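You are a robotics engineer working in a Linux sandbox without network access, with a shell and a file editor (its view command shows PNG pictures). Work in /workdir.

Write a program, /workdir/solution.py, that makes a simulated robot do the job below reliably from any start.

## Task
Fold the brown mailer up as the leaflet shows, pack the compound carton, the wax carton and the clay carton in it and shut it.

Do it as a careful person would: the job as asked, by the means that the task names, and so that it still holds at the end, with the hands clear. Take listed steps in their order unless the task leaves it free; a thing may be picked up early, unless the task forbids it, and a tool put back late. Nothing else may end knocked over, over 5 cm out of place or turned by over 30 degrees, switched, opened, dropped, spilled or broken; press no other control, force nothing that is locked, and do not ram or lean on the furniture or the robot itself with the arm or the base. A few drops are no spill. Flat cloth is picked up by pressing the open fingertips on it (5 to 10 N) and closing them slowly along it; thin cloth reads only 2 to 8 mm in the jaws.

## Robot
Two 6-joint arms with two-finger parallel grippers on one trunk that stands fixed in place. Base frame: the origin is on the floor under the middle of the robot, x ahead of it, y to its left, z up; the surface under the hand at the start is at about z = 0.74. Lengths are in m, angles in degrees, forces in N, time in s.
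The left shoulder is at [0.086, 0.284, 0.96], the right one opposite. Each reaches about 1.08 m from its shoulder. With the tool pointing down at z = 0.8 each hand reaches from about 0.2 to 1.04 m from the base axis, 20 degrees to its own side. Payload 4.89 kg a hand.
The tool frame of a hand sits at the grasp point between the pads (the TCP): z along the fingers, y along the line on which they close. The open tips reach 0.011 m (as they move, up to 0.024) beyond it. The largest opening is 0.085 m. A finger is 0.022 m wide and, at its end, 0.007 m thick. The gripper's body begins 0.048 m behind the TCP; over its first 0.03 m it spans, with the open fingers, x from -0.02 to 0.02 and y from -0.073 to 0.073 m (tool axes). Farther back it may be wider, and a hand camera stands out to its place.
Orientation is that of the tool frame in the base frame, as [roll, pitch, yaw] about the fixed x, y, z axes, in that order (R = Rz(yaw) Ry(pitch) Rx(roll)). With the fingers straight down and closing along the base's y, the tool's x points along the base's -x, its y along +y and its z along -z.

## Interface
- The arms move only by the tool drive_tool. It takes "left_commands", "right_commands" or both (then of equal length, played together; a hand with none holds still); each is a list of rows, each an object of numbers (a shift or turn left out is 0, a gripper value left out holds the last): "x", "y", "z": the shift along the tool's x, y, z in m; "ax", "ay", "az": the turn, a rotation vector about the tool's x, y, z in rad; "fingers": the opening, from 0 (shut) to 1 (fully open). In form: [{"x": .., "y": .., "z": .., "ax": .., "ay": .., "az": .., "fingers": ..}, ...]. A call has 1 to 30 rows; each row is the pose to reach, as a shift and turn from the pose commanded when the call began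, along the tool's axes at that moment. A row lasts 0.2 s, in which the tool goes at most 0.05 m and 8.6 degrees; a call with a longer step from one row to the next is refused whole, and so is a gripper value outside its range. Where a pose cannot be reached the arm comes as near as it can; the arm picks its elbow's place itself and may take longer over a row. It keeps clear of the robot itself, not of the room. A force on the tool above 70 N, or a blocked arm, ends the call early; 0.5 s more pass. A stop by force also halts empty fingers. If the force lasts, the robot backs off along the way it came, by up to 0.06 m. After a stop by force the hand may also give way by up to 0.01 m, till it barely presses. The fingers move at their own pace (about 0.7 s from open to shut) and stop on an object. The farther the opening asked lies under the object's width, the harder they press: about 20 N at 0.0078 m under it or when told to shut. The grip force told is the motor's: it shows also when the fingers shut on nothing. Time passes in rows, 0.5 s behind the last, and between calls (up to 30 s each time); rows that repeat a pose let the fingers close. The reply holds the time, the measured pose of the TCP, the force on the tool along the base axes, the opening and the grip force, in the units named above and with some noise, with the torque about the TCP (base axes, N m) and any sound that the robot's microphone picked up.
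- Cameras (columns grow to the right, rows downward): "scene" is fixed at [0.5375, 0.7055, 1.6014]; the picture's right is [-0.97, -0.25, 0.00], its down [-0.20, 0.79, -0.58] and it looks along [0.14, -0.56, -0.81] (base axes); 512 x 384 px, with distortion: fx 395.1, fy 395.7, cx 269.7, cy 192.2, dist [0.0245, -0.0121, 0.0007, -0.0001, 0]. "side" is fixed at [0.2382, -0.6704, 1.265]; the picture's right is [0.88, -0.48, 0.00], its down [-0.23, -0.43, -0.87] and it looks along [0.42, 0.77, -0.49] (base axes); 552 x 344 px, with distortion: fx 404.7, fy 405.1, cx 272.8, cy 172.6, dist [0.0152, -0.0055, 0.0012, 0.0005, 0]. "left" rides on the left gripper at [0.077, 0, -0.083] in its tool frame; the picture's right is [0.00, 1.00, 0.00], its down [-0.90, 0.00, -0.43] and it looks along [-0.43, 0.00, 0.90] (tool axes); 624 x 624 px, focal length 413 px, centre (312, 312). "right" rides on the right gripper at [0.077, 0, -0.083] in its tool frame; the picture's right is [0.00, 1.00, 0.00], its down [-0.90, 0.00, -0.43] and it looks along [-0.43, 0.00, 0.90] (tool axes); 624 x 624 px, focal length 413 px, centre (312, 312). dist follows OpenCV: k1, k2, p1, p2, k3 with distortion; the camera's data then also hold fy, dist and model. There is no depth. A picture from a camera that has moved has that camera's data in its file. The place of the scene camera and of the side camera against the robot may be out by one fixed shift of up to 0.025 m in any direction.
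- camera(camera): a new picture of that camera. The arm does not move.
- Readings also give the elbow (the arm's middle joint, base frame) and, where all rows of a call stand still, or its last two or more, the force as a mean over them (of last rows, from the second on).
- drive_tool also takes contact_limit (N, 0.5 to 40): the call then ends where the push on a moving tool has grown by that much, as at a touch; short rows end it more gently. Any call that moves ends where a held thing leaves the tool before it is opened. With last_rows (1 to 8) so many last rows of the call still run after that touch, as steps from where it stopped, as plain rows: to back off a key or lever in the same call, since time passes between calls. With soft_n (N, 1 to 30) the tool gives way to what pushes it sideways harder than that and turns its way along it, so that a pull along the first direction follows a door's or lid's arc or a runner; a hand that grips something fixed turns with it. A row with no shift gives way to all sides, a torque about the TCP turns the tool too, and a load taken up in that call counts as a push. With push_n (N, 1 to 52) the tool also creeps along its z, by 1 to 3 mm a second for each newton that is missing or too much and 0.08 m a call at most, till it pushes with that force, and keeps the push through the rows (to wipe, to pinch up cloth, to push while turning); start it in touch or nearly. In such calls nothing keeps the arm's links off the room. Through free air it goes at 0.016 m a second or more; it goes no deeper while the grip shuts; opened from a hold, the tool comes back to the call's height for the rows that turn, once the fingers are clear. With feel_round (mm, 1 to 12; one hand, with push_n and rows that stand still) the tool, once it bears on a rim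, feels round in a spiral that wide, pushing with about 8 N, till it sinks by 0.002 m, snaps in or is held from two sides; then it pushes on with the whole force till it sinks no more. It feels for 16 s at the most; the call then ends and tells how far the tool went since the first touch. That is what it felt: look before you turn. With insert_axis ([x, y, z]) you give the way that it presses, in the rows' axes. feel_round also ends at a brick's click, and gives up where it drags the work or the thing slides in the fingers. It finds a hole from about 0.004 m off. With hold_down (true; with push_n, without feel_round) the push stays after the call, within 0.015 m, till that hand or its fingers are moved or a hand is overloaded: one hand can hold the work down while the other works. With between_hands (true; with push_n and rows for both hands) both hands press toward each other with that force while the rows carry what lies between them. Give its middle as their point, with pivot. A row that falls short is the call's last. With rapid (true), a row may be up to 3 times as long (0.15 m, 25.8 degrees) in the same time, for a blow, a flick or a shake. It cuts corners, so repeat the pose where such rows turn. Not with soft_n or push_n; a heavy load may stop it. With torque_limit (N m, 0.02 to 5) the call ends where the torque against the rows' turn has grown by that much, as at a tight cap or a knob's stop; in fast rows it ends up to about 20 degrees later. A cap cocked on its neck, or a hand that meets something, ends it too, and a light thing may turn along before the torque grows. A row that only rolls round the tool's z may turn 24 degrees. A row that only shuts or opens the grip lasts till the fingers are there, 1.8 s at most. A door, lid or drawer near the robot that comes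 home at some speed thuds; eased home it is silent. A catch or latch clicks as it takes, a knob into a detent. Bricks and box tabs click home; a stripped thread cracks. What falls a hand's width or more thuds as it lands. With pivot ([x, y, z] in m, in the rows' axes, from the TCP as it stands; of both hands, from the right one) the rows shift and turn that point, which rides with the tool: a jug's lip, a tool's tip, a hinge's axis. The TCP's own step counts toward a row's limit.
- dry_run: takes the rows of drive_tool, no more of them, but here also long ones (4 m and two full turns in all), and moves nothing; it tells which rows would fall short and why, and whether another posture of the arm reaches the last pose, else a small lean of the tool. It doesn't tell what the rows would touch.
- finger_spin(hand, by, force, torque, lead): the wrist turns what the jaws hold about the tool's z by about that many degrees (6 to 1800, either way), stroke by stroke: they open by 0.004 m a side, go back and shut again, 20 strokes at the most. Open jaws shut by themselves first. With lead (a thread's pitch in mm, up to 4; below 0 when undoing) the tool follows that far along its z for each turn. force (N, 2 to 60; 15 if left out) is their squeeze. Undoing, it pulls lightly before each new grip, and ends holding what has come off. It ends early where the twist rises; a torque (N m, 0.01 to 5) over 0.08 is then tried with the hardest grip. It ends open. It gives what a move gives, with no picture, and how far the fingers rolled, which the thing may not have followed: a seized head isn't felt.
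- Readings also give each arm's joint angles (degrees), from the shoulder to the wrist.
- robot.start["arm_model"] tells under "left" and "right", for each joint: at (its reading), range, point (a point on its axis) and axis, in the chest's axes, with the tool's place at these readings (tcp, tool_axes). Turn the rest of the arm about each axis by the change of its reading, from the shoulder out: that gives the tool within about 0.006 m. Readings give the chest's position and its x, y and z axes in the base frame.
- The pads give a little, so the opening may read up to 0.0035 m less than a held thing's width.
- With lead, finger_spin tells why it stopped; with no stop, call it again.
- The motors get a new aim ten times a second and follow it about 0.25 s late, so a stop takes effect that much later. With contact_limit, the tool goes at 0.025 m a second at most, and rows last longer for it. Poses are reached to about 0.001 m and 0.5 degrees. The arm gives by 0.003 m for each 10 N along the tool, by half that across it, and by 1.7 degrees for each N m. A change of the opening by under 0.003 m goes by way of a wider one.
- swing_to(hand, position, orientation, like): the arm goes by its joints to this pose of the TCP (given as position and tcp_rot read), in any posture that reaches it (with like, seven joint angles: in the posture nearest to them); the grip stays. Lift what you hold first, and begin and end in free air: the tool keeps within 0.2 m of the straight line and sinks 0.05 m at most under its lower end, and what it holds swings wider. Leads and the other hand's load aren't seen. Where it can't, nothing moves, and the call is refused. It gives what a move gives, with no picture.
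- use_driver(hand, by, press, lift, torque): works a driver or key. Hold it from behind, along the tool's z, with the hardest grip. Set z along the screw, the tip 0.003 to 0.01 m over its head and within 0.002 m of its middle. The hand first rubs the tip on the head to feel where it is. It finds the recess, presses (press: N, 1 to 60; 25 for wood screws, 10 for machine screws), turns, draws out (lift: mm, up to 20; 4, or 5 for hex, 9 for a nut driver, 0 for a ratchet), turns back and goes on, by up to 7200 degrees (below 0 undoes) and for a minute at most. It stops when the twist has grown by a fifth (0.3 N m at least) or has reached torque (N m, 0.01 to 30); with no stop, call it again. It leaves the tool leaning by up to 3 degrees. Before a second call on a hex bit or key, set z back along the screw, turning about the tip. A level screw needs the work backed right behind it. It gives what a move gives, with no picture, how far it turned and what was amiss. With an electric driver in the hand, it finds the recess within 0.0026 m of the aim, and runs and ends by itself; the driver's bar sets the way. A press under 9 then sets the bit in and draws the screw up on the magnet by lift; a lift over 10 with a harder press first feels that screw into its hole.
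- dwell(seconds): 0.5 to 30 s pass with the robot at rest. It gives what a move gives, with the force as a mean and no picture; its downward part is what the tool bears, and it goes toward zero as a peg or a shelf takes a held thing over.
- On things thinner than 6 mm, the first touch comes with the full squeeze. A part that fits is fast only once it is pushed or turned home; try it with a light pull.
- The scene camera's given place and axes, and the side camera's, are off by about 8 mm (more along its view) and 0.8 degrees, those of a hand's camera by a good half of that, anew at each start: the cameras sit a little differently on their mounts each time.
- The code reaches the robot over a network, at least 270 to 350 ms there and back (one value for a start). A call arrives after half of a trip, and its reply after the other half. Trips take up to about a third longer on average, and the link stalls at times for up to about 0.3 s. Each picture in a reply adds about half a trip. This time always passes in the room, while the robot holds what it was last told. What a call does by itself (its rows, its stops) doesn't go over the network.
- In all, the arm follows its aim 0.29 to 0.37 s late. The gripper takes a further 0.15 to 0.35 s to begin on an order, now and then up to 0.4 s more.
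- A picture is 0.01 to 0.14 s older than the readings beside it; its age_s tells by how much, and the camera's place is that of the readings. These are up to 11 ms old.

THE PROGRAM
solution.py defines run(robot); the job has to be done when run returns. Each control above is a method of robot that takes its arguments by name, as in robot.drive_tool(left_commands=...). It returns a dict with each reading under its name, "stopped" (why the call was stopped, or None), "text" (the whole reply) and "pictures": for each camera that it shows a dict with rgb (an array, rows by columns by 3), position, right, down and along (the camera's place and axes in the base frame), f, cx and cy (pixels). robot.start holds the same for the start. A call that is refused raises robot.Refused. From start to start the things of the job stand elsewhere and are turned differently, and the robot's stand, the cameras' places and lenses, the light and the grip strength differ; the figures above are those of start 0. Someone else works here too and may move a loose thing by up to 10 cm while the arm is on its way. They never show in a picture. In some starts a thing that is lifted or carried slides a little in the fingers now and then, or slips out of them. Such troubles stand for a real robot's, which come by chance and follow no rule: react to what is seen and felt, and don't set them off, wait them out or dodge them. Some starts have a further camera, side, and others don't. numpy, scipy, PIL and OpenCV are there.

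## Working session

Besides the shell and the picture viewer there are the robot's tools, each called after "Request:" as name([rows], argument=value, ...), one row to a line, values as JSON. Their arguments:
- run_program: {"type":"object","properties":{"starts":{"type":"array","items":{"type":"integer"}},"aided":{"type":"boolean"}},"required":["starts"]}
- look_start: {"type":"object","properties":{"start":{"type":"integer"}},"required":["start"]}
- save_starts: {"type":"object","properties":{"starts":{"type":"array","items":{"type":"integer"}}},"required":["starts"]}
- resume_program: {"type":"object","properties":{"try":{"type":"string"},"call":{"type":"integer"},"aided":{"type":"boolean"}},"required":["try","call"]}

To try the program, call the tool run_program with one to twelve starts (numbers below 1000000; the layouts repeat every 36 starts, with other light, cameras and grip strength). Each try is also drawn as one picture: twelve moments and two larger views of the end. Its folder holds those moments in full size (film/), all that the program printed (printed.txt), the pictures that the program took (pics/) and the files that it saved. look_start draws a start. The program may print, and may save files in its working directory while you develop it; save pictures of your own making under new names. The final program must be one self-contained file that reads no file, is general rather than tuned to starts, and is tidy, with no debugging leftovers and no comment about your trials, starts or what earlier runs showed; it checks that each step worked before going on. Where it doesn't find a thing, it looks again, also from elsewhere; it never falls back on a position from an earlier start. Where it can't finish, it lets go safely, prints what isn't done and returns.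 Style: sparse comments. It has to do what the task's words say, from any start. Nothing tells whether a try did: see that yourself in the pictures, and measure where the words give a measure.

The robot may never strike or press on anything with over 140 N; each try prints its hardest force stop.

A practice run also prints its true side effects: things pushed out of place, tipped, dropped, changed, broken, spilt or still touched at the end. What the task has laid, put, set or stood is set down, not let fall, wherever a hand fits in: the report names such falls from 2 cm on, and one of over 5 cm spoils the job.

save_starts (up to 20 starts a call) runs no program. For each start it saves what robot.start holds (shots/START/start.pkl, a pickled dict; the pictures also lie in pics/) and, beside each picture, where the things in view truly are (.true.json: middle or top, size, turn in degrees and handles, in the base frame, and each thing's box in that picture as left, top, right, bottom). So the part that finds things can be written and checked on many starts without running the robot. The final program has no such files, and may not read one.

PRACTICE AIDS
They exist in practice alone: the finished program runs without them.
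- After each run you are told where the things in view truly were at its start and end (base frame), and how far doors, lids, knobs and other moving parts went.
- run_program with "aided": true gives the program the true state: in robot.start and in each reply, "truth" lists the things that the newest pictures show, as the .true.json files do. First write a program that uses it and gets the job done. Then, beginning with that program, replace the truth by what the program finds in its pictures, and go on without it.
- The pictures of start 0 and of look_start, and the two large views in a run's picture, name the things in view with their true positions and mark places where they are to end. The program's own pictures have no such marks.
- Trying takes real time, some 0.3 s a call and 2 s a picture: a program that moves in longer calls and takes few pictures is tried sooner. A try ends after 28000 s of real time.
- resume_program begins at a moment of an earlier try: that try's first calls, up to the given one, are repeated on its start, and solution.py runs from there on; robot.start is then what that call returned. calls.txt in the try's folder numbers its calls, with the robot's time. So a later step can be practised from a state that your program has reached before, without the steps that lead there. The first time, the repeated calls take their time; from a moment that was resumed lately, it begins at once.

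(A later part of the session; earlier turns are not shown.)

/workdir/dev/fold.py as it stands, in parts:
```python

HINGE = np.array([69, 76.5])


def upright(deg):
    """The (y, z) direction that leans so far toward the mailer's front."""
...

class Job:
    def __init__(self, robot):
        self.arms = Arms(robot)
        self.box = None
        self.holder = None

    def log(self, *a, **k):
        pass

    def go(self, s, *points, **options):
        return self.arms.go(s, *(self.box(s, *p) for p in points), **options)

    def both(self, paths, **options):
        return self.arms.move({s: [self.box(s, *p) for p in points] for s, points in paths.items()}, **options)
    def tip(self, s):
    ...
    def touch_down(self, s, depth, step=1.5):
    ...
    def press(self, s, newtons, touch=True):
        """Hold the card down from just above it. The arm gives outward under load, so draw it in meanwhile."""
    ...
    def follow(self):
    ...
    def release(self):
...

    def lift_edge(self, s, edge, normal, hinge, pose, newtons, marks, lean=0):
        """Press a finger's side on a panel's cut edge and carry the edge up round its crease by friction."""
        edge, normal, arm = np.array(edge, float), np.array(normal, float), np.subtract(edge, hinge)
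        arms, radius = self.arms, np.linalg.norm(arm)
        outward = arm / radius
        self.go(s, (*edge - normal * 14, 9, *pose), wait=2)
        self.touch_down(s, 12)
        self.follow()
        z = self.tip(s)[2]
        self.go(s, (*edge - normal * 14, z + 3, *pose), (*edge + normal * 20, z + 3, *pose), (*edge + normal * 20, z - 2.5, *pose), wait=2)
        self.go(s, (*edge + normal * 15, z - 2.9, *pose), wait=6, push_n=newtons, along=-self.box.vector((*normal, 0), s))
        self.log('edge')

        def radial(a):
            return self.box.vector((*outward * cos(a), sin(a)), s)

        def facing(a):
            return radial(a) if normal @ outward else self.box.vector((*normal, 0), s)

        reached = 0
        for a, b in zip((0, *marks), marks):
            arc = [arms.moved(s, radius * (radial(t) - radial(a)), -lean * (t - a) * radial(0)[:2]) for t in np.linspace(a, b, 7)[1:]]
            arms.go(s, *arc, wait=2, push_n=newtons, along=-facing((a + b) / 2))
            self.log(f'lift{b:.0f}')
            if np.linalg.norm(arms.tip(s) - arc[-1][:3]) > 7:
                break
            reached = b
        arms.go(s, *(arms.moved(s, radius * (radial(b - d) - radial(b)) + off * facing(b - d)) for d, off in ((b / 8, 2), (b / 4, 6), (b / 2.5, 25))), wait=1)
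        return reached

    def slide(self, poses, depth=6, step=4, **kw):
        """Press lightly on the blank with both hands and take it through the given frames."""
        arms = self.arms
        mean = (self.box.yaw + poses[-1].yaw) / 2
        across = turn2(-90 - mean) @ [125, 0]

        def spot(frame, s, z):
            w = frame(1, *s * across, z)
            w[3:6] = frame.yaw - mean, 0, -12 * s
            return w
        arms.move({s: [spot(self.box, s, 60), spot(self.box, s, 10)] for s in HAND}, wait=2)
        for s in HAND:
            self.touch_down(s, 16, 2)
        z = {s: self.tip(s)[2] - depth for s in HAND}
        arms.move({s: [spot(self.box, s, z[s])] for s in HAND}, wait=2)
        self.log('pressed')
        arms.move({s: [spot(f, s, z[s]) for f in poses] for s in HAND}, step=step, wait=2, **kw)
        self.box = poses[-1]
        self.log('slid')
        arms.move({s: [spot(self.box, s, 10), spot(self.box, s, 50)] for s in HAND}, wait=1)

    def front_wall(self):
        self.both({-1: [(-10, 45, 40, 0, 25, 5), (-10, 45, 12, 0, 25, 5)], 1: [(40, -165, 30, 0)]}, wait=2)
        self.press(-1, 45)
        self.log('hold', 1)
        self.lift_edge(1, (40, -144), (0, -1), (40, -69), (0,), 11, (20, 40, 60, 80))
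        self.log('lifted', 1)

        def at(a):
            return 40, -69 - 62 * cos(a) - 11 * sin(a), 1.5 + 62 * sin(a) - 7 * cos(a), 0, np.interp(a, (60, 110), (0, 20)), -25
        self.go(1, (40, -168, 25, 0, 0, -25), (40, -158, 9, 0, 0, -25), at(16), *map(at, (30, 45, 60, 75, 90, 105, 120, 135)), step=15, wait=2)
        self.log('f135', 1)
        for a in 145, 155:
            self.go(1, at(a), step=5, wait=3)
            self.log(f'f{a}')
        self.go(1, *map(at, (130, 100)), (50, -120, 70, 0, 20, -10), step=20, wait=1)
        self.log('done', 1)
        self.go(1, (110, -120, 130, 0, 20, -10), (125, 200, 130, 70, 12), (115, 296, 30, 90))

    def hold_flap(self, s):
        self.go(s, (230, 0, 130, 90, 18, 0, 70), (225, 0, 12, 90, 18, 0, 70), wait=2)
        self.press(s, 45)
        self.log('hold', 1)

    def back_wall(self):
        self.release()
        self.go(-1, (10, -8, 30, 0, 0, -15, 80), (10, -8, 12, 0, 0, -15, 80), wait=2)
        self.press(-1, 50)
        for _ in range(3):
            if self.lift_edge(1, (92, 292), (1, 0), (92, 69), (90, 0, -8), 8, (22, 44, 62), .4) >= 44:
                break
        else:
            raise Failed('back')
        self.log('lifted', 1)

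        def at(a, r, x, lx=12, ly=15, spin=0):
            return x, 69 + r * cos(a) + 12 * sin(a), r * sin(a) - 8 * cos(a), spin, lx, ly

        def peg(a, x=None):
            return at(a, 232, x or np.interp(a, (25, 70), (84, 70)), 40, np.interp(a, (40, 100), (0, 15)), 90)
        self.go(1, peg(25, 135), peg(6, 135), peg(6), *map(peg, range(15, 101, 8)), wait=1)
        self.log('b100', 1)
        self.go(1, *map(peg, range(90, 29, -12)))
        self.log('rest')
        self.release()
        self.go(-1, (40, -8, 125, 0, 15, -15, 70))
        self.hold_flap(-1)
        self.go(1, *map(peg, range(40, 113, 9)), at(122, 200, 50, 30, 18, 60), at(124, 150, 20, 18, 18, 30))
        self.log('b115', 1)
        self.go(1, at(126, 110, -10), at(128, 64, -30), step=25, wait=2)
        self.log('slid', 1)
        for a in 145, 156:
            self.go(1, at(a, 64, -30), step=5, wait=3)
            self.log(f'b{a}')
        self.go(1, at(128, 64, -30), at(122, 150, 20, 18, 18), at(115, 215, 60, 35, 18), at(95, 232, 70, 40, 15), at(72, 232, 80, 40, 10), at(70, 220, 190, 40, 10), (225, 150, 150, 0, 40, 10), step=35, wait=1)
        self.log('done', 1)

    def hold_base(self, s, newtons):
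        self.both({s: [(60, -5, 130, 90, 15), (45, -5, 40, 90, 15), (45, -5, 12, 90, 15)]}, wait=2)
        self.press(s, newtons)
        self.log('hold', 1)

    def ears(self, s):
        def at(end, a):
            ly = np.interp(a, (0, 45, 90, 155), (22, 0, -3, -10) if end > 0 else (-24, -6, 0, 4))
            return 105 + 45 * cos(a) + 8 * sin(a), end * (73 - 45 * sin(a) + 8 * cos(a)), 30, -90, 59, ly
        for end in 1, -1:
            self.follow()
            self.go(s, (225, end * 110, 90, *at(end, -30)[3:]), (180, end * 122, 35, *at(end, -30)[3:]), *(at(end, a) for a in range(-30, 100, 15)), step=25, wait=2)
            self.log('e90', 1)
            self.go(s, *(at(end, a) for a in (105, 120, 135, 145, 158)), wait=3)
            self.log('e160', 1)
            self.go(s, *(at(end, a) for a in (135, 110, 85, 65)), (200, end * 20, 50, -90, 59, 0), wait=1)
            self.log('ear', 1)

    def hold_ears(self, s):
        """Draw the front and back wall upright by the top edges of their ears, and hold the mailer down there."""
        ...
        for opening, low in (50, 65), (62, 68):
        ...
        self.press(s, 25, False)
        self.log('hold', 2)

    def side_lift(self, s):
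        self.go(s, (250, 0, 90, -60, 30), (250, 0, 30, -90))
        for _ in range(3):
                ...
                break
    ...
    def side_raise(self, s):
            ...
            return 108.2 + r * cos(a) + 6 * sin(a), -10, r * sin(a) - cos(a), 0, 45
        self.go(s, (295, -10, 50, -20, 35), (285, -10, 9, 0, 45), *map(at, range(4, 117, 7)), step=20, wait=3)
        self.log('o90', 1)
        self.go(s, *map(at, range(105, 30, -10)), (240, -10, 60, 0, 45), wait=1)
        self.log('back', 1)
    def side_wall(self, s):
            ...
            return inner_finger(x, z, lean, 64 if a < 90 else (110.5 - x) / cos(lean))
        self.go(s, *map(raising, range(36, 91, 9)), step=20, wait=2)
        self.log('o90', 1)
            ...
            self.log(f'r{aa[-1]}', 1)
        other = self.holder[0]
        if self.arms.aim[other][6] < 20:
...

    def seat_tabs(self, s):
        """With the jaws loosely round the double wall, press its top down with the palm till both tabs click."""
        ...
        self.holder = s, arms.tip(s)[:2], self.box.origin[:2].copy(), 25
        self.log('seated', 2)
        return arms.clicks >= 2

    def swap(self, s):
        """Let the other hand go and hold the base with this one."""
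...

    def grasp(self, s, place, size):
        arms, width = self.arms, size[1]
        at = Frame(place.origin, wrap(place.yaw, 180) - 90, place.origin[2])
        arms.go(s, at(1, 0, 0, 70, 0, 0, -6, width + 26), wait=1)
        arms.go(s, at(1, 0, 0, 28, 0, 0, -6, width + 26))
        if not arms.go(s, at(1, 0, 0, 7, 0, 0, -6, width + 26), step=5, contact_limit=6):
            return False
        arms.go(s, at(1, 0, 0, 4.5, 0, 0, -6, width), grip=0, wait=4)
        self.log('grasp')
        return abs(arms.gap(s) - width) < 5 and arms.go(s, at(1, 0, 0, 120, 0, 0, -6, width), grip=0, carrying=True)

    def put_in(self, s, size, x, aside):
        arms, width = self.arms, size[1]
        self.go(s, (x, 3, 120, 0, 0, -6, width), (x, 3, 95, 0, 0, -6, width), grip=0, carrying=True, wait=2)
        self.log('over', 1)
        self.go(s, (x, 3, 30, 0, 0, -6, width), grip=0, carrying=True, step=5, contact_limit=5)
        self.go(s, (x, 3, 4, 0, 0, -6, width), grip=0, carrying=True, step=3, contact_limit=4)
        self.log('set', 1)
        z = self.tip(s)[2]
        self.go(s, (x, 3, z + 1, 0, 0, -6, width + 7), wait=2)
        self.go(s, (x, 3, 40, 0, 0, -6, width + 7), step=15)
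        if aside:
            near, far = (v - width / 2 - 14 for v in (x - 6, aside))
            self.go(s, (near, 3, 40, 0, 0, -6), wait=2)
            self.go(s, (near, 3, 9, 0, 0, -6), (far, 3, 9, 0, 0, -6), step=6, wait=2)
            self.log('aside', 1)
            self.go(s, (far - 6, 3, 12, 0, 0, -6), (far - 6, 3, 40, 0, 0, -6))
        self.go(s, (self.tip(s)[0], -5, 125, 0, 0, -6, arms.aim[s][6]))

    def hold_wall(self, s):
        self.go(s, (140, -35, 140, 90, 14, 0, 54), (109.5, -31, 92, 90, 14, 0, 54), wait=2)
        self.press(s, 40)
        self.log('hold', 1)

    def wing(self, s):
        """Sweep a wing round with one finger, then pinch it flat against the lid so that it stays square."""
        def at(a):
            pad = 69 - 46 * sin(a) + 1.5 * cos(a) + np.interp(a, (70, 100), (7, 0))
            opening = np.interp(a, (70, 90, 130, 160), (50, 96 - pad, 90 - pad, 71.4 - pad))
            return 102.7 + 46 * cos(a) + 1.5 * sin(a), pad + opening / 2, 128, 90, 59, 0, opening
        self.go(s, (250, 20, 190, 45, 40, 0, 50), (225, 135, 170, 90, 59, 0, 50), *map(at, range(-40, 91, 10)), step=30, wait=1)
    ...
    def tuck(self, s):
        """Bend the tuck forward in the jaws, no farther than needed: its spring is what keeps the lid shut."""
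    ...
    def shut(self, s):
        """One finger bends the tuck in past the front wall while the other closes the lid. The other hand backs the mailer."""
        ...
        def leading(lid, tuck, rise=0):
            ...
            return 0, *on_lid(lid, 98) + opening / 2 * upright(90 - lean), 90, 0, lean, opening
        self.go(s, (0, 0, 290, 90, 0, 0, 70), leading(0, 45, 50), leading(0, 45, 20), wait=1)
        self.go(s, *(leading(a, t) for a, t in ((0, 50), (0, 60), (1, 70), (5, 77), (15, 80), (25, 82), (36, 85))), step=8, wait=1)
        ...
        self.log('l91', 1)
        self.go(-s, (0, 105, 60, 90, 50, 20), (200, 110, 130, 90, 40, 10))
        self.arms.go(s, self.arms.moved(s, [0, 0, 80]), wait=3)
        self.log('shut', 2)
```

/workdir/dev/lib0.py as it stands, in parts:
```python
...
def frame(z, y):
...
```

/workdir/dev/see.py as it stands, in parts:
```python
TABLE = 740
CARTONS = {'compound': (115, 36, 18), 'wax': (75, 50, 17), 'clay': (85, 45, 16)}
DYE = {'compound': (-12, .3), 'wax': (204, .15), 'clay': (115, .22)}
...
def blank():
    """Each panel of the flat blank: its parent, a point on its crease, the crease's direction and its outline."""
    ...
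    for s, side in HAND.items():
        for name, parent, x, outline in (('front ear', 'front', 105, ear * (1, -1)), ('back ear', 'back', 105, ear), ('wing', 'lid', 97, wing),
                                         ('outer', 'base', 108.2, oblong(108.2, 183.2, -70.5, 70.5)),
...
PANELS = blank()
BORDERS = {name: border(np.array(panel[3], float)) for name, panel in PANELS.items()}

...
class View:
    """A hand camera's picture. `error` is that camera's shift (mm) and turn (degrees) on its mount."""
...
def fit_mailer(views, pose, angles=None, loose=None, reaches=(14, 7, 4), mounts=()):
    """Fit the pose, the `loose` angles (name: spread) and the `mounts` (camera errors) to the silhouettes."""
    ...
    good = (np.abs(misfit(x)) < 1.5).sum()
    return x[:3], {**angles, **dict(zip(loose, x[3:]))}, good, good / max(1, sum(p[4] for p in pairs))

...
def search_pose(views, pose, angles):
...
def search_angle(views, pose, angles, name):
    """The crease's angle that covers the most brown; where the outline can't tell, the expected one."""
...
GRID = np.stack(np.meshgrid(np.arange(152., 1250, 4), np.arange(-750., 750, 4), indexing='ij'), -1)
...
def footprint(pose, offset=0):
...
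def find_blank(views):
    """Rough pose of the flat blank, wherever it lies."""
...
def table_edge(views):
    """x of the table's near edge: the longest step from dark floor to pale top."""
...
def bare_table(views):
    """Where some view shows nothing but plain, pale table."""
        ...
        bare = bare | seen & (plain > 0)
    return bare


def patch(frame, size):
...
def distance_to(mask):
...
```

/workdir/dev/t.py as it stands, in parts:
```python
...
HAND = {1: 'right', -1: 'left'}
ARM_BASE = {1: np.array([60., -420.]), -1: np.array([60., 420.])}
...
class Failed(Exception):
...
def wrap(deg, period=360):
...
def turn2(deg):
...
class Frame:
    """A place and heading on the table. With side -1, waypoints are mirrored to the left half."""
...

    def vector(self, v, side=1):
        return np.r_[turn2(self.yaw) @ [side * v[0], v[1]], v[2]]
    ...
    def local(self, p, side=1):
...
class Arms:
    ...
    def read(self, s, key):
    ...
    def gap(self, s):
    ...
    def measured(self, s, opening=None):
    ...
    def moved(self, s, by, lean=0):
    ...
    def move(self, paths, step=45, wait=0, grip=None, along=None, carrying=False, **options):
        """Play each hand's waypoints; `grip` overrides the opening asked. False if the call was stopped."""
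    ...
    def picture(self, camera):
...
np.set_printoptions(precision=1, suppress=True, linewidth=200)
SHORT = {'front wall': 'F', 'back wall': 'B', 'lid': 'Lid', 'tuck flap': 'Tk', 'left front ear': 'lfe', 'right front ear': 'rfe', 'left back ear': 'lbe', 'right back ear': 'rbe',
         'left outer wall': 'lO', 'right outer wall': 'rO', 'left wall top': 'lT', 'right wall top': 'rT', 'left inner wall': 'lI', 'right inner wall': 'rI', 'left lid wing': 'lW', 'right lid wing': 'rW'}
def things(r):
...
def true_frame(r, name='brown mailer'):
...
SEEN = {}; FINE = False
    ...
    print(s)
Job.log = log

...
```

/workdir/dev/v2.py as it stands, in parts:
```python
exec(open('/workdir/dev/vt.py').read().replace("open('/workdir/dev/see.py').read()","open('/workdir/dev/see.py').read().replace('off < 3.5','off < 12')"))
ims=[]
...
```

View /workdir/dev/m2.png

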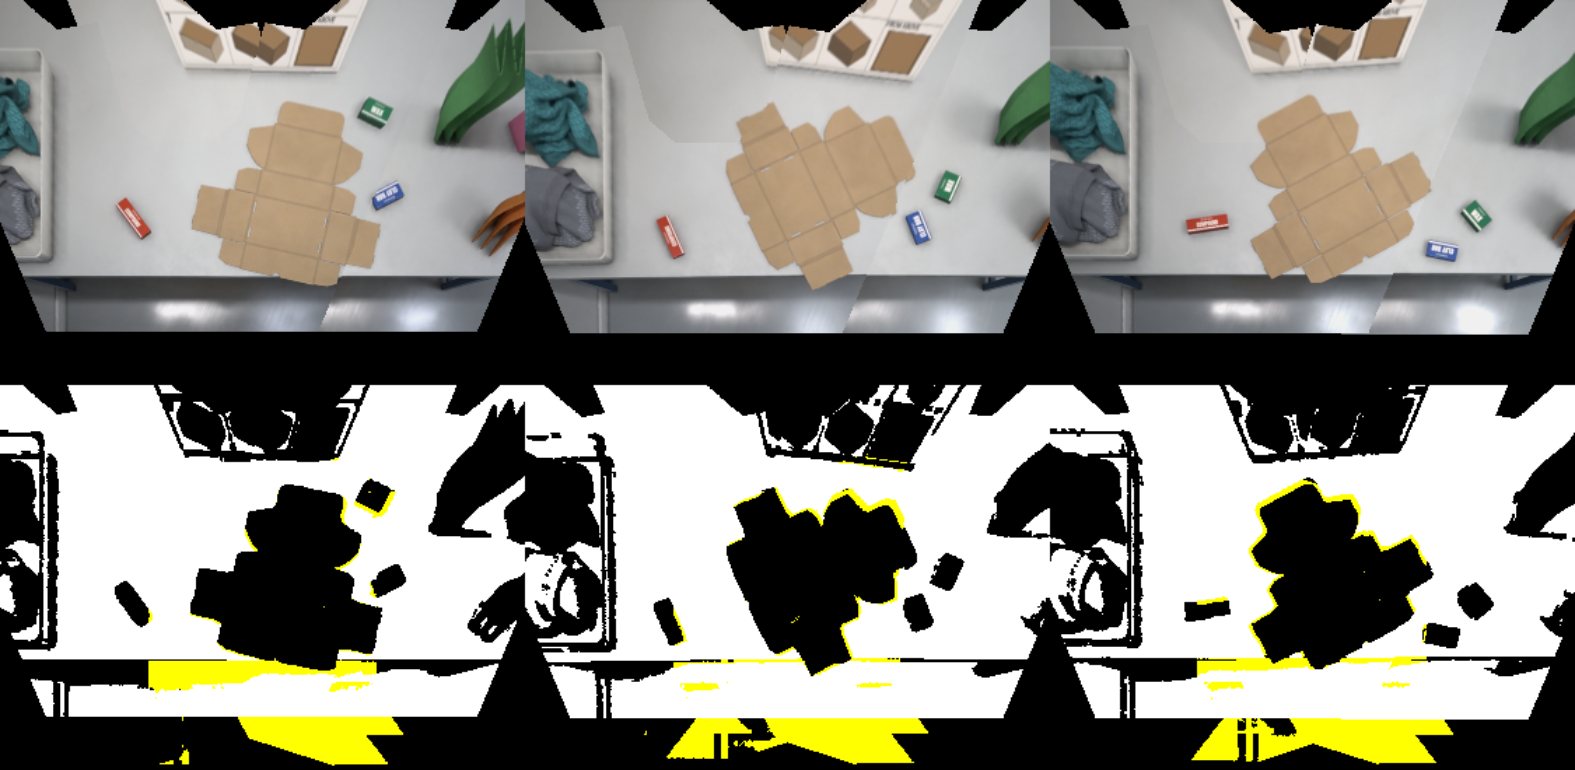

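```bash
cd /workdir/dev; mkdir -p old; cp core.py see.py fold.py aid.py e*.py old/; python3 - <<'E'
s = open('fold.py').read()
def cut(s, a, b):
    i = s.index(a); j = s.index(b, i); return s[:i], s[j:]
def rep(a, b):
    global s
    assert s.count(a) == 1, (a, s.count(a)); s = s.replace(a, b)
rep("class Job:\n    def __init__(self, robot):\n        self.arms = Arms(robot)\n        self.box = None\n        self.holder = None\n",
    "class Folder:\n    \"\"\"The hands' work on the mailer, in its frame `box`.\"\"\"\n\n    def __init__(self, robot):\n        self.arms = Arms(robot)\n        self.box, self.angles, self.holder = None, {}, None\n")
a, b = cut(s, "    def slide(self", "        def at(a):\n            return 40, -69")
s = a + '''    def slide(self, goal):
        """Press lightly on the blank with both hands and take it toward the goal."""
        arms, start = self.arms, self.box
        mean = start.yaw + wrap(goal.yaw - start.yaw) / 2
        across = turn2(-90 - mean) @ [125, 0]

        def spot(frame, s, z):
            w = frame(1, *s * across + (0, 25), z)
            w[3:6] = wrap(frame.yaw - mean), 0, -12 * s
            return w
        arms.move({s: [spot(start, s, 60), spot(start, s, 10)] for s in HAND}, wait=2)
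        for s in HAND:
            self.touch_down(s, 16, 2)
        z = {s: self.tip(s)[2] - 6 for s in HAND}
        arms.move({s: [spot(start, s, z[s])] for s in HAND}, wait=2)
        self.log('pressed')
        way = [between(start, goal, k) for k in np.linspace(0, 1, 7)[1:]]
        arms.move({s: [spot(frame, s, z[s]) for frame in way] for s in HAND}, step=5, wait=2)
        self.box = goal
        self.log('slid')
        arms.move({s: [spot(goal, s, 10), spot(goal, s, 60)] for s in HAND})

    def hold(self, s, newtons, *points):
        """Come down along the waypoints and press at the last. False if something is in the way."""
        self.go(s, *points[:-1], wait=1)
        if not self.go(s, points[-1], contact_limit=6):
            return False
        self.press(s, newtons)
        self.log('hold', 1)
        return True

    def lift(self, s, least, *edge):
        if not any(self.lift_edge(s, *edge) >= least for _ in range(3)):
            raise Failed('a panel would not come up')
        self.log('lifted', 1)

    def front_wall(self):
        if self.angles['front'] < 25:
            self.go(1, (40, -165, 60, 0))
            self.lift(1, 60, (40, -144), (0, -1), (40, -69), (0,), 11, (20, 40, 60, 80))

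''' + b
rep('''        self.go(1, (110, -120, 130, 0, 20, -10), (125, 200, 130, 70, 12), (115, 296, 30, 90))
''', '''        self.go(1, (110, -120, 130, 0, 20, -10))
''')
a, b = cut(s, "    def hold_flap", "        def at(a, r, x, lx=12")
s = a + '''    def back_wall(self):
        """Lift the tuck's side edge, get a finger under the lid and fold the back wall far over with it."""
''' + b
rep('''        self.go(1, peg(25, 135), peg(6, 135)''', '''        if self.angles['back'] < 25:
            self.go(1, (125, 200, 130, 70, 12), (115, 296, 30, 90))
            self.lift(1, 44, (92, 292), (1, 0), (92, 69), (90, 0, -8), 8, (22, 44, 62), .4)
        else:
            self.go(1, (235, 100, 200, 45, 30), (235, 290, 130, 90, 40))
        self.go(1, peg(25, 135), peg(6, 135)''')
rep('''        self.hold_flap(-1)
''', '''        if not self.hold(-1, 45, (230, 0, 130, 90, 18, 0, 70), (225, 0, 40, 90, 18, 0, 70), (225, 0, 12, 90, 18, 0, 70)):
            raise Failed('the side flap could not be held')
''')
rep("(225, 150, 150, 0, 40, 10), step=35, wait=1)", "(225, 150, 150, 0, 40, 10), (235, -30, 200, 0, 30), step=35)")
a, b = cut(s, "    def hold_base", "    def ears")
s = a + '''    def hold_base(self, s):
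        return self.hold(s, 40, (60, -5, 140, 90, 15), (45, -5, 90, 90, 15), (45, -5, 12, 90, 15))

''' + b
rep('''        for end in 1, -1:
            self.follow()
''', '''        self.go(s, BESIDE)
        for end in 1, -1:
            if self.angles[HAND[s] + (' back ear' if end > 0 else ' front ear')] > 55:
                continue
            self.follow()
''')
rep('''            self.log('ear', 1)
''', '''            self.log('ear', 1)
        self.go(s, BESIDE)
''')
rep('''        self.log('hold', 2)

''', '''        self.log('hold', 2)
        return True

''')
a, b = cut(s, "    def side_lift", "        def at(a):\n            r = np.interp(a, (4, 25, 45), (138, 112, 108))")
s = a + '''    def side_flap(self, s):
        """Lift the flap's end, get a finger under it and crease the outer wall."""
''' + b
rep('''        self.go(s, (295, -10, 50, -20, 35)''', '''        if self.angles[HAND[s] + ' outer'] + self.angles[HAND[s] + ' inner'] < 20:
            self.go(s, (250, 0, 90, -60, 30), (250, 0, 30, -90))
            self.lift(s, 50, (264.5, 0), (1, 0), (186.6, 0), (-90,), 8, (25, 50, 75))
        else:
            self.go(s, (295, -10, 170, 0, 30))
        self.go(s, (295, -10, 50, -20, 35)''')
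rep("(240, -10, 60, 0, 45), wait=1)", "(240, -10, 60, 0, 45), (250, -10, 170, 0, 25))")
rep("        self.go(s, *map(raising, range(36, 91, 9))", "        self.go(s, (255, -10, 170, 0, 30), (250, -10, 45, 0, 45))\n        self.go(s, *map(raising, range(36, 91, 9))")
a, b = cut(s, "        other = self.holder[0]", "    def seat_tabs")
s = a + '''        self.let_go()
        self.seat_tabs(s)

''' + b
rep('''        self.log('seated', 2)
        return arms.clicks >= 2
''', '''        self.log('seated', 2)
        if arms.clicks < 2:
            raise Failed('the tabs did not click home')
''')
a, b = cut(s, "    def swap", "    def hold_wall")
s = a + '''    def grasp(self, s, place, size):
        arms, width = self.arms, size[1]
        arms.go(s, over(place, 60, width + 20), over(place, 28, width + 20), wait=1)
        if arms.go(s, over(place, 7, width + 20), step=5, contact_limit=6):
            arms.go(s, over(place, 4.5, width), grip=0, wait=4)
            self.log('grasp')
            if abs(arms.gap(s) - width) < 5:
                return True
            arms.go(s, over(place, 6, width + 20), wait=2)
        arms.go(s, over(place, 60, width + 20))
        return False

    def carry(self, s, *points, **options):
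        """False if the carton met something or was lost."""
        return self.arms.go(s, *points, grip=0, carrying=True, **options) and self.arms.gap(s) > points[-1][6] - 8

    def set_down(self, s, place, width):
        """Lower the carton till it stands and let go; False, and no letting go, if it is stopped on the way."""
        self.carry(s, over(place, 25, width), step=5, contact_limit=5)
        if self.arms.tip(s)[2] < place.origin[2] + 29:
            self.carry(s, over(place, 1, width), step=3, contact_limit=4)
        z = self.arms.tip(s)[2] - place.origin[2]
        self.log('set', 1)
        if z > 15 and self.arms.gap(s) > width - 8:
            return False
        self.arms.go(s, over(place, z + 1, width + 7), wait=2)
        self.arms.go(s, over(place, max(z, 37), width + 7), step=15)
        return True

    def push_aside(self, s, start, end, width):
        """Push a carton along the base with shut fingers."""
        side = np.sign(end)
        near, far = (s * (x - side * (width / 2 + 14)) for x in (start - 6 * side, end))
        self.go(s, (near, 3, 130, 0, 0, -6), (near, 3, 40, 0, 0, -6), wait=1)
        if self.go(s, (near, 3, 9, 0, 0, -6), step=6, contact_limit=6):
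            self.go(s, (far, 3, 9, 0, 0, -6), step=6, wait=2)
            self.log('aside', 1)
        back = self.tip(s)[0] - 6 * s * side
        self.go(s, (back, 3, 14, 0, 0, -6), (back, 3, 40, 0, 0, -6), (back, -5, 130, 0, 0, -6))

''' + b
rep('''        self.go(s, (140, -35, 140, 90, 14, 0, 54), (109.5, -31, 92, 90, 14, 0, 54), wait=2)
        self.press(s, 40)
        self.log('hold', 1)
''', '''        return self.hold(s, 40, (140, -35, 150, 90, 14, 0, 54), (112, -31, 110, 90, 14, 0, 54), (109.5, -31, 92, 90, 14, 0, 54))
''')
rep('''    def lift_edge(''', '''    def let_go(self):
        """Take the holding hand off the mailer and up to its perch."""
        if self.holder:
            s = self.holder[0]
            w = self.arms.aim[s]
            if w[6] < 20 and self.tip(s)[0] > 95:
                self.arms.go(s, np.r_[w[:6], 26], wait=2)
            self.release()
            self.arms.go(s, self.arms.moved(s, [0, 0, TABLE + 140 - self.arms.aim[s][2]]))
            self.go(s, PERCH)

    def lift_edge(''')
rep('''        self.go(s, (0, 0, 290, 90, 0, 0, 70), leading(0, 45, 50)''', '''        self.go(-s, (200, -20, 140, 90, 40))
        self.go(s, (150, -20, 290, 90, 0, 0, 70), (0, 0, 290, 90, 0, 0, 70), leading(0, 45, 50)''')
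rep('''        self.go(-s, (0, 105, 60, 90, 50, 20), (200, 110, 130, 90, 40, 10))
        self.arms.go(s, self.arms.moved(s, [0, 0, 80]), wait=3)
        self.log('shut', 2)''', '''        self.go(-s, (0, 105, 60, 90, 50, 20), (200, 110, 130, 90, 40, 10), PERCH)
        self.arms.go(s, self.arms.moved(s, [0, 0, 60]))
        self.log('shut', 2)

    def press_lid(self, s):
        """Push the lid's front edge home; true if it is down on the walls."""
        self.go(s, (0, -52, 140, 90), (0, -52, 105, 90), wait=1)
        self.touch_down(s, 32, 3)
        self.arms.go(s, self.arms.aim[s], wait=10, push_n=9, along=[0, 0, -1])
        z = self.tip(s)[2]
        self.log('pressed', 2)
        self.go(s, (0, -52, 140, 90), PERCH)
        return z < 81
''')
rep('''HINGE = np.array([69, 76.5])
''', '''HINGE = np.array([69, 76.5])
PERCH = 170, -50, 250, 0, 15
BESIDE = 235, -20, 160, -30, 35
''')
rep('''class Folder:''', '''def over(place, z, opening, y=0):
    """The hand above a carton, with the jaws across it."""
    return Frame(place.origin, wrap(place.yaw, 180) - 90, place.origin[2])(1, 0, y, z, 0, 0, -6, opening)


def between(start, goal, k):
    """A stage of the blank's way, on which it reaches no farther from the robot than at either end."""
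    def far(yaw):
        return (OUTLINE @ turn2(yaw)[0]).max()
    yaw = start.yaw + k * wrap(goal.yaw - start.yaw)
    x, y = (1 - k) * (start.origin[:2] + (far(start.yaw), 0)) + k * (goal.origin[:2] + (far(goal.yaw), 0))
    return Frame((x - far(yaw), y), yaw, TABLE)


class Folder:''')
open('fold.py', 'w').write(s)
s = open('see.py').read()
rep("BORDERS = {", "OUTLINE = np.concatenate([panel[3] for panel in PANELS.values()])\nBORDERS = {")
rep("    return bare\n", "    _, labels, stats, _ = cv2.connectedComponentsWithStats((~bare).astype(np.uint8))\n    return bare | (stats[labels, cv2.CC_STAT_AREA] < 12)\n")
open('see.py', 'w').write(s)
s = open('core.py').read()
rep('''    def vector(self''', '''    @property
    def pose(self):
        return np.r_[self.origin[:2], self.yaw]

    def vector(self''')
open('core.py', 'w').write(s)
E
cat > job.py <<'E'


ROOM = Frame((0, 0), -90, TABLE)
HIGH = 230, 430, 550, 0, 0, -12
FACING = 150, -120, 270, 0, 10, -28
BERTHS = {'compound': (-32, -64), 'wax': (32, 57), 'clay': (-7, -7)}


class Job(Folder):
    def __init__(self, robot):
        super().__init__(robot)
        self.mounts = {s: np.zeros(6) for s in HAND}
        self.angles = dict.fromkeys(list(PANELS)[1:], 0)
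        self.slack, self.cartons = {}, {}
        self.goal = self.room = None

    def view(self, s):
        return View(self.arms.picture(HAND[s]), self.mounts[s])

    def views_from(self, point):
        self.arms.move({s: [ROOM(s, *point)] for s in HAND}, wait=2)
        return [self.view(s) for s in HAND]

    def spot_cartons(self, views, names):
        for name in names:
            found = [f for view in views for f in view.cartons(name)]
            if found:
                self.cartons[name] = min(found, key=lambda f: f[0])[1]
            else:
                self.cartons.pop(name, None)

    def survey(self):
        """Find the blank, the cartons and the free table, and calibrate the hand cameras on the blank."""
        high = self.views_from(HIGH)
        views = high + self.views_from((160, 600, 330, 90))
        self.arms.move({s: [ROOM(s, 200, 600, 330, 0, 10)] for s in HAND})
        views += self.views_from((150, 600, 330, -90, 25))
        pose, _, share = fit_mailer(views, find_blank(views), reaches=(20, 14, 7, 4, 3), mounts=list(self.mounts.values()))
        if share < .6:
            return False
        self.box = Frame(pose, pose[2], TABLE)
        self.spot_cartons(views, CARTONS)
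        edge = table_edge(views)
        self.goal = Frame((np.clip(edge + 160, 540, 645), 0), -90, TABLE)
        known = distance_to(footprint(pose) + sum(patch(place, CARTONS[name]) for name, place in self.cartons.items())) < 30
        self.room = np.minimum(distance_to(~(bare_table(high) | known) & (GRID[..., 0] > edge + 25)), GRID[..., 0] - edge + 25)
        self.log('survey')
        return len(self.cartons) == len(CARTONS)

    def find_carton(self, name):
        """Look at a carton from close by; if it is not where it was, search the table. Gives the hand that looked."""
        for attempt in range(6):
            if name in self.cartons:
                place = self.cartons[name]
                s = 1 if place.origin[1] < self.goal.origin[1] else -1
                self.clear_way(s, place)
                for z, y in (190, 5), (190, 65), (300, -20):
                    self.arms.go(s, over(place, z, 0, y), wait=2)
                    self.spot_cartons([self.view(s)], [name])
                    if name in self.cartons:
                        break
                if name in self.cartons:
                    self.log('carton ' + name)
                    if z < 300 and np.linalg.norm(self.cartons[name].origin - place.origin) < 30:
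                        return s
                    continue
                self.arms.go(s, self.box(s, *PERCH) if self.angles['back'] else ROOM(s, *HIGH))
            self.spot_cartons(self.views_from((230 + 40 * attempt, 430 + 30 * attempt, 550 - 25 * attempt, 0, 0, -12)), [name])
        raise Failed(f'the {name} carton is not to be seen')

    def clear_way(self, s, place):
        """Bring the hand to a carton's side of the table without passing over the mailer."""
        if not self.angles['back']:
            self.arms.go(-s, ROOM(-s, 330, 520, 300))
        elif self.tip(s)[0] < 270:
            self.go(s, (290, -30, 230))

    def pick(self, name):
        for _ in range(4):
            s = self.find_carton(name)
            if self.grasp(s, self.cartons[name], CARTONS[name]):
                return s
        raise Failed(f'the {name} carton could not be gripped')

    def move_carton(self, s, name, place):
        """Take the gripped carton low over the table to that place."""
        width = CARTONS[name][1]
        if self.carry(s, over(self.cartons[name], 30, width), step=15) and self.carry(s, over(place, 30, width), step=25, wait=1):
            self.cartons[name] = place
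        self.put_down(s, name)

    def put_down(self, s, name):
        x, y, z, spin = self.arms.measured(s)[:4]
        self.cartons[name] = Frame((x, y), spin, TABLE)
        if not self.set_down(s, self.cartons[name], CARTONS[name][1]):
            raise Failed(f'the {name} carton could not be set down')
        self.arms.go(s, over(self.cartons[name], 190, 0))

    def clear_table(self):
        """Set aside the cartons that lie where the blank or the hands will go."""
        for _ in range(8):
            needed = patch(Frame(self.goal.point((0, 10, 0)), self.goal.yaw, TABLE), (720, 240))
            for k in np.linspace(0, 1, 13):
                needed |= footprint(between(self.box, self.goal, k).pose)
            margin = distance_to(needed)
            patches = {name: patch(place, CARTONS[name]) for name, place in self.cartons.items()}
            name = min(patches, key=lambda name: margin[patches[name] > 0].min())
            if margin[patches[name] > 0].min() > 15:
                return
            s, (length, width, _) = self.pick(name), CARTONS[name]
            others = distance_to(sum(p for other, p in patches.items() if other != name))
            reach = 900 - np.linalg.norm(GRID - ARM_BASE[s], axis=2)
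            spare = np.minimum.reduce([margin - 30, others - 45, self.room - 70, reach, -s * GRID[..., 1] - 100])
            spare = cv2.erode(spare.astype(np.float32), np.ones((length // 4 | 1, width // 4 | 1)))
            score = np.minimum(spare, 10) - .02 * np.linalg.norm(GRID - self.cartons[name].origin[:2], axis=2)
            best = np.unravel_index(score.argmax(), score.shape)
            self.log(f'park {name} {GRID[best]} spare {spare[best]:.0f}')
            self.move_carton(s, name, Frame(GRID[best], 0, TABLE))
        raise Failed('there is no room to fold in')

    def square_up(self):
        """Slide the blank, stroke by stroke, till it lies square before the robot with the lid away from it."""
        for _ in range(12):
            off = np.linalg.norm(self.goal.origin - self.box.origin), abs(wrap(self.goal.yaw - self.box.yaw))
            if off[0] < 12 and off[1] < 3:
                return
            self.clear_table()
            self.arms.move({s: [ROOM(s, 170 - s * self.box.origin[1], self.box.origin[0], 200, 0, 12)] for s in HAND})
            self.slide(between(self.box, self.goal, min(1.1, 1 / (off[0] / 150 + off[1] / 45))))
            self.arms.move({s: [ROOM(s, 170 - s * self.box.origin[1], self.box.origin[0] - 30, 330, 0, 10)] for s in HAND}, wait=2)
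            views = [self.view(s) for s in HAND]
            if not self.locate(views):
                raise Failed('the blank is not to be seen')
        raise Failed('the blank would not slide')

    def locate(self, views, bent=()):
        """Bring the mailer's place and its creases' angles up to date. `bent` names creases just worked on."""
        if self.holder:
            self.follow()
        for wide in False, True:
            pose, angles = search_pose(views, self.box.pose, self.angles) if wide else self.box.pose, dict(self.angles)
            for name in bent:
                angles[name] = search_angle(views, pose, angles, name)
            pose, angles, share = fit_mailer(views, pose, angles, self.slack, (24, 14, 7, 4))
            if share > .55:
                self.place_box(pose)
                self.angles = angles
                return True
        return False

    def place_box(self, pose):
        if self.holder:
            self.holder[2][:] += pose[:2] - self.box.origin[:2]
        self.box = Frame(pose, pose[2], TABLE)

    def expect(self, angles, slack=8):
        self.angles.update(angles)
        self.slack.update(dict.fromkeys(angles, slack))

    def look(self, s, bent=(), first=PERCH):
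        views = []
        for point in first, (200, -20, 330, 0, 20), (120, -90, 300, 0, 8, -10):
            self.go(s, point, wait=2)
            views.append(self.view(s))
            if self.locate(views, bent):
                return
        raise Failed('the mailer is not to be seen')

    def take_hold(self, s, how):
        """Change the holding hand, with a look before and after."""
        for _ in range(3):
            self.let_go()
            self.look(-s)
            aimed = self.box.origin.copy()
            if how(s):
                self.look(-s)
                if np.linalg.norm(self.box.origin - aimed) < 12:
                    return
            else:
                self.arms.go(s, self.arms.moved(s, [0, 0, 100]))
                self.go(s, PERCH)
        raise Failed('the mailer could not be held')

    def bend(self, s, how, wanted, first=PERCH, hold=None):
        """Work creases till they stay at about the wanted angles."""
        for _ in range(3):
            if hold:
                self.take_hold(-s, hold)
            how()
            self.expect(wanted)
            self.look(s, list(wanted), first)
            if all(self.angles[name] > angle - 25 for name, angle in wanted.items()):
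                return
        raise Failed(' and '.join(wanted) + ' would not stay bent')

    def lay_out(self):
        if not any(self.survey() for _ in range(3)):
            raise Failed('the mailer and the three cartons are not all to be seen')
        self.clear_table()
        self.square_up()
        self.both({s: [PERCH] for s in HAND})

    def fold(self):
        self.take_hold(-1, lambda s: self.hold(s, 45, (-10, 45, 25, 0, 25, 5), (-10, 45, 12, 0, 25, 5)))
        self.expect({'left front ear': -10, 'right front ear': -10})
        self.bend(1, self.front_wall, {'front': 82})
        self.expect({'left back ear': -6, 'right back ear': -6, 'lid': 0, 'tuck': 0})
        self.bend(1, self.back_wall, {'back': 78}, hold=lambda s: self.hold(s, 50, (10, -8, 130, 0, 0, -15, 80), (10, -8, 40, 0, 0, -15, 80), (10, -8, 12, 0, 0, -15, 80)))
        for s in HAND:
            self.take_hold(-s, self.hold_base)
            self.bend(s, lambda: self.ears(s), {HAND[s] + ' front ear': 80, HAND[s] + ' back ear': 80})
        for s in -1, 1:
            if s == 1:
                self.take_hold(-s, self.hold_base)
            self.expect({HAND[s] + ' top': 0}, 4)
            self.bend(s, lambda: self.side_flap(s), {HAND[s] + ' outer': 45, HAND[s] + ' inner': 33})
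        self.let_go()
        self.look(1)
        self.hold_ears(-1)
        self.expect({'front': 92, 'back': 92, **{name: 90 for name in PANELS if name.endswith('ear')}}, 4)
        for s in HAND:
            self.look(s)
            self.side_wall(s)
            self.expect({HAND[s] + ' outer': 90, HAND[s] + ' top': 92, HAND[s] + ' inner': 87}, 1)
        self.let_go()

    def find_inside(self, s, name):
        """The carton's x, y and turn in the mailer, or None."""
        for y in 0, -30, 25:
            self.go(s, (0, y - 10, 210, 0, 0, -6), wait=2)
            found = self.view(s).cartons(name, TABLE + 3)
            if found:
                self.cartons[name] = place = found[0][1]
                x, y, _ = self.box.local(place.origin)
                self.log(f'inside {name} {x:.0f} {y:.0f} {wrap(place.yaw - self.box.yaw - 90, 180):.0f}')
                return (x, y, wrap(place.yaw - self.box.yaw - 90, 180)) if abs(x) < 100 and abs(y) < 70 else None

    def bring(self, name, berth):
        """Fetch a carton from the table and stand it in the mailer."""
        width = CARTONS[name][1]
        s = self.pick(name)
        self.look(-s)
        outside = [self.box(s, x, -10, z, 0, 0, -6, width) for x, z in ((290, 30), (215, 30), (215, 100))]
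        if self.carry(s, over(self.cartons[name], 30, width), step=15) and self.carry(s, *outside, over(berth(), 97, width), step=25, wait=2):
            if self.set_down(s, berth(), width):
                self.arms.go(s, over(berth(), 130, width + 7))
                return s
            self.carry(s, over(berth(), 97, width), *outside[::-1], step=25)
        if self.arms.gap(s) > width - 8:
            self.put_down(s, name)
        self.arms.go(s, self.arms.moved(s, [0, 0, TABLE + 200 - self.arms.aim[s][2]]))
        return s

    def pack(self):
        self.look(1)
        for name, (first, last) in BERTHS.items():
            length, width, _ = CARTONS[name]

            def berth():
                return Frame(self.box.point((first, 3, 0)), self.box.yaw + 90, TABLE + 3)
            inside = None
            for _ in range(5):
                if not inside:
                    s = self.bring(name, berth)
                elif self.grasp(s, self.cartons[name], CARTONS[name]) and self.carry(s, over(self.cartons[name], 12, width), over(berth(), 12, width), step=6):
                    self.set_down(s, berth(), width)
                if self.tip(s)[0] > 130:
                    self.go(s, (230, -30, 210))
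                inside = self.find_inside(s, name)
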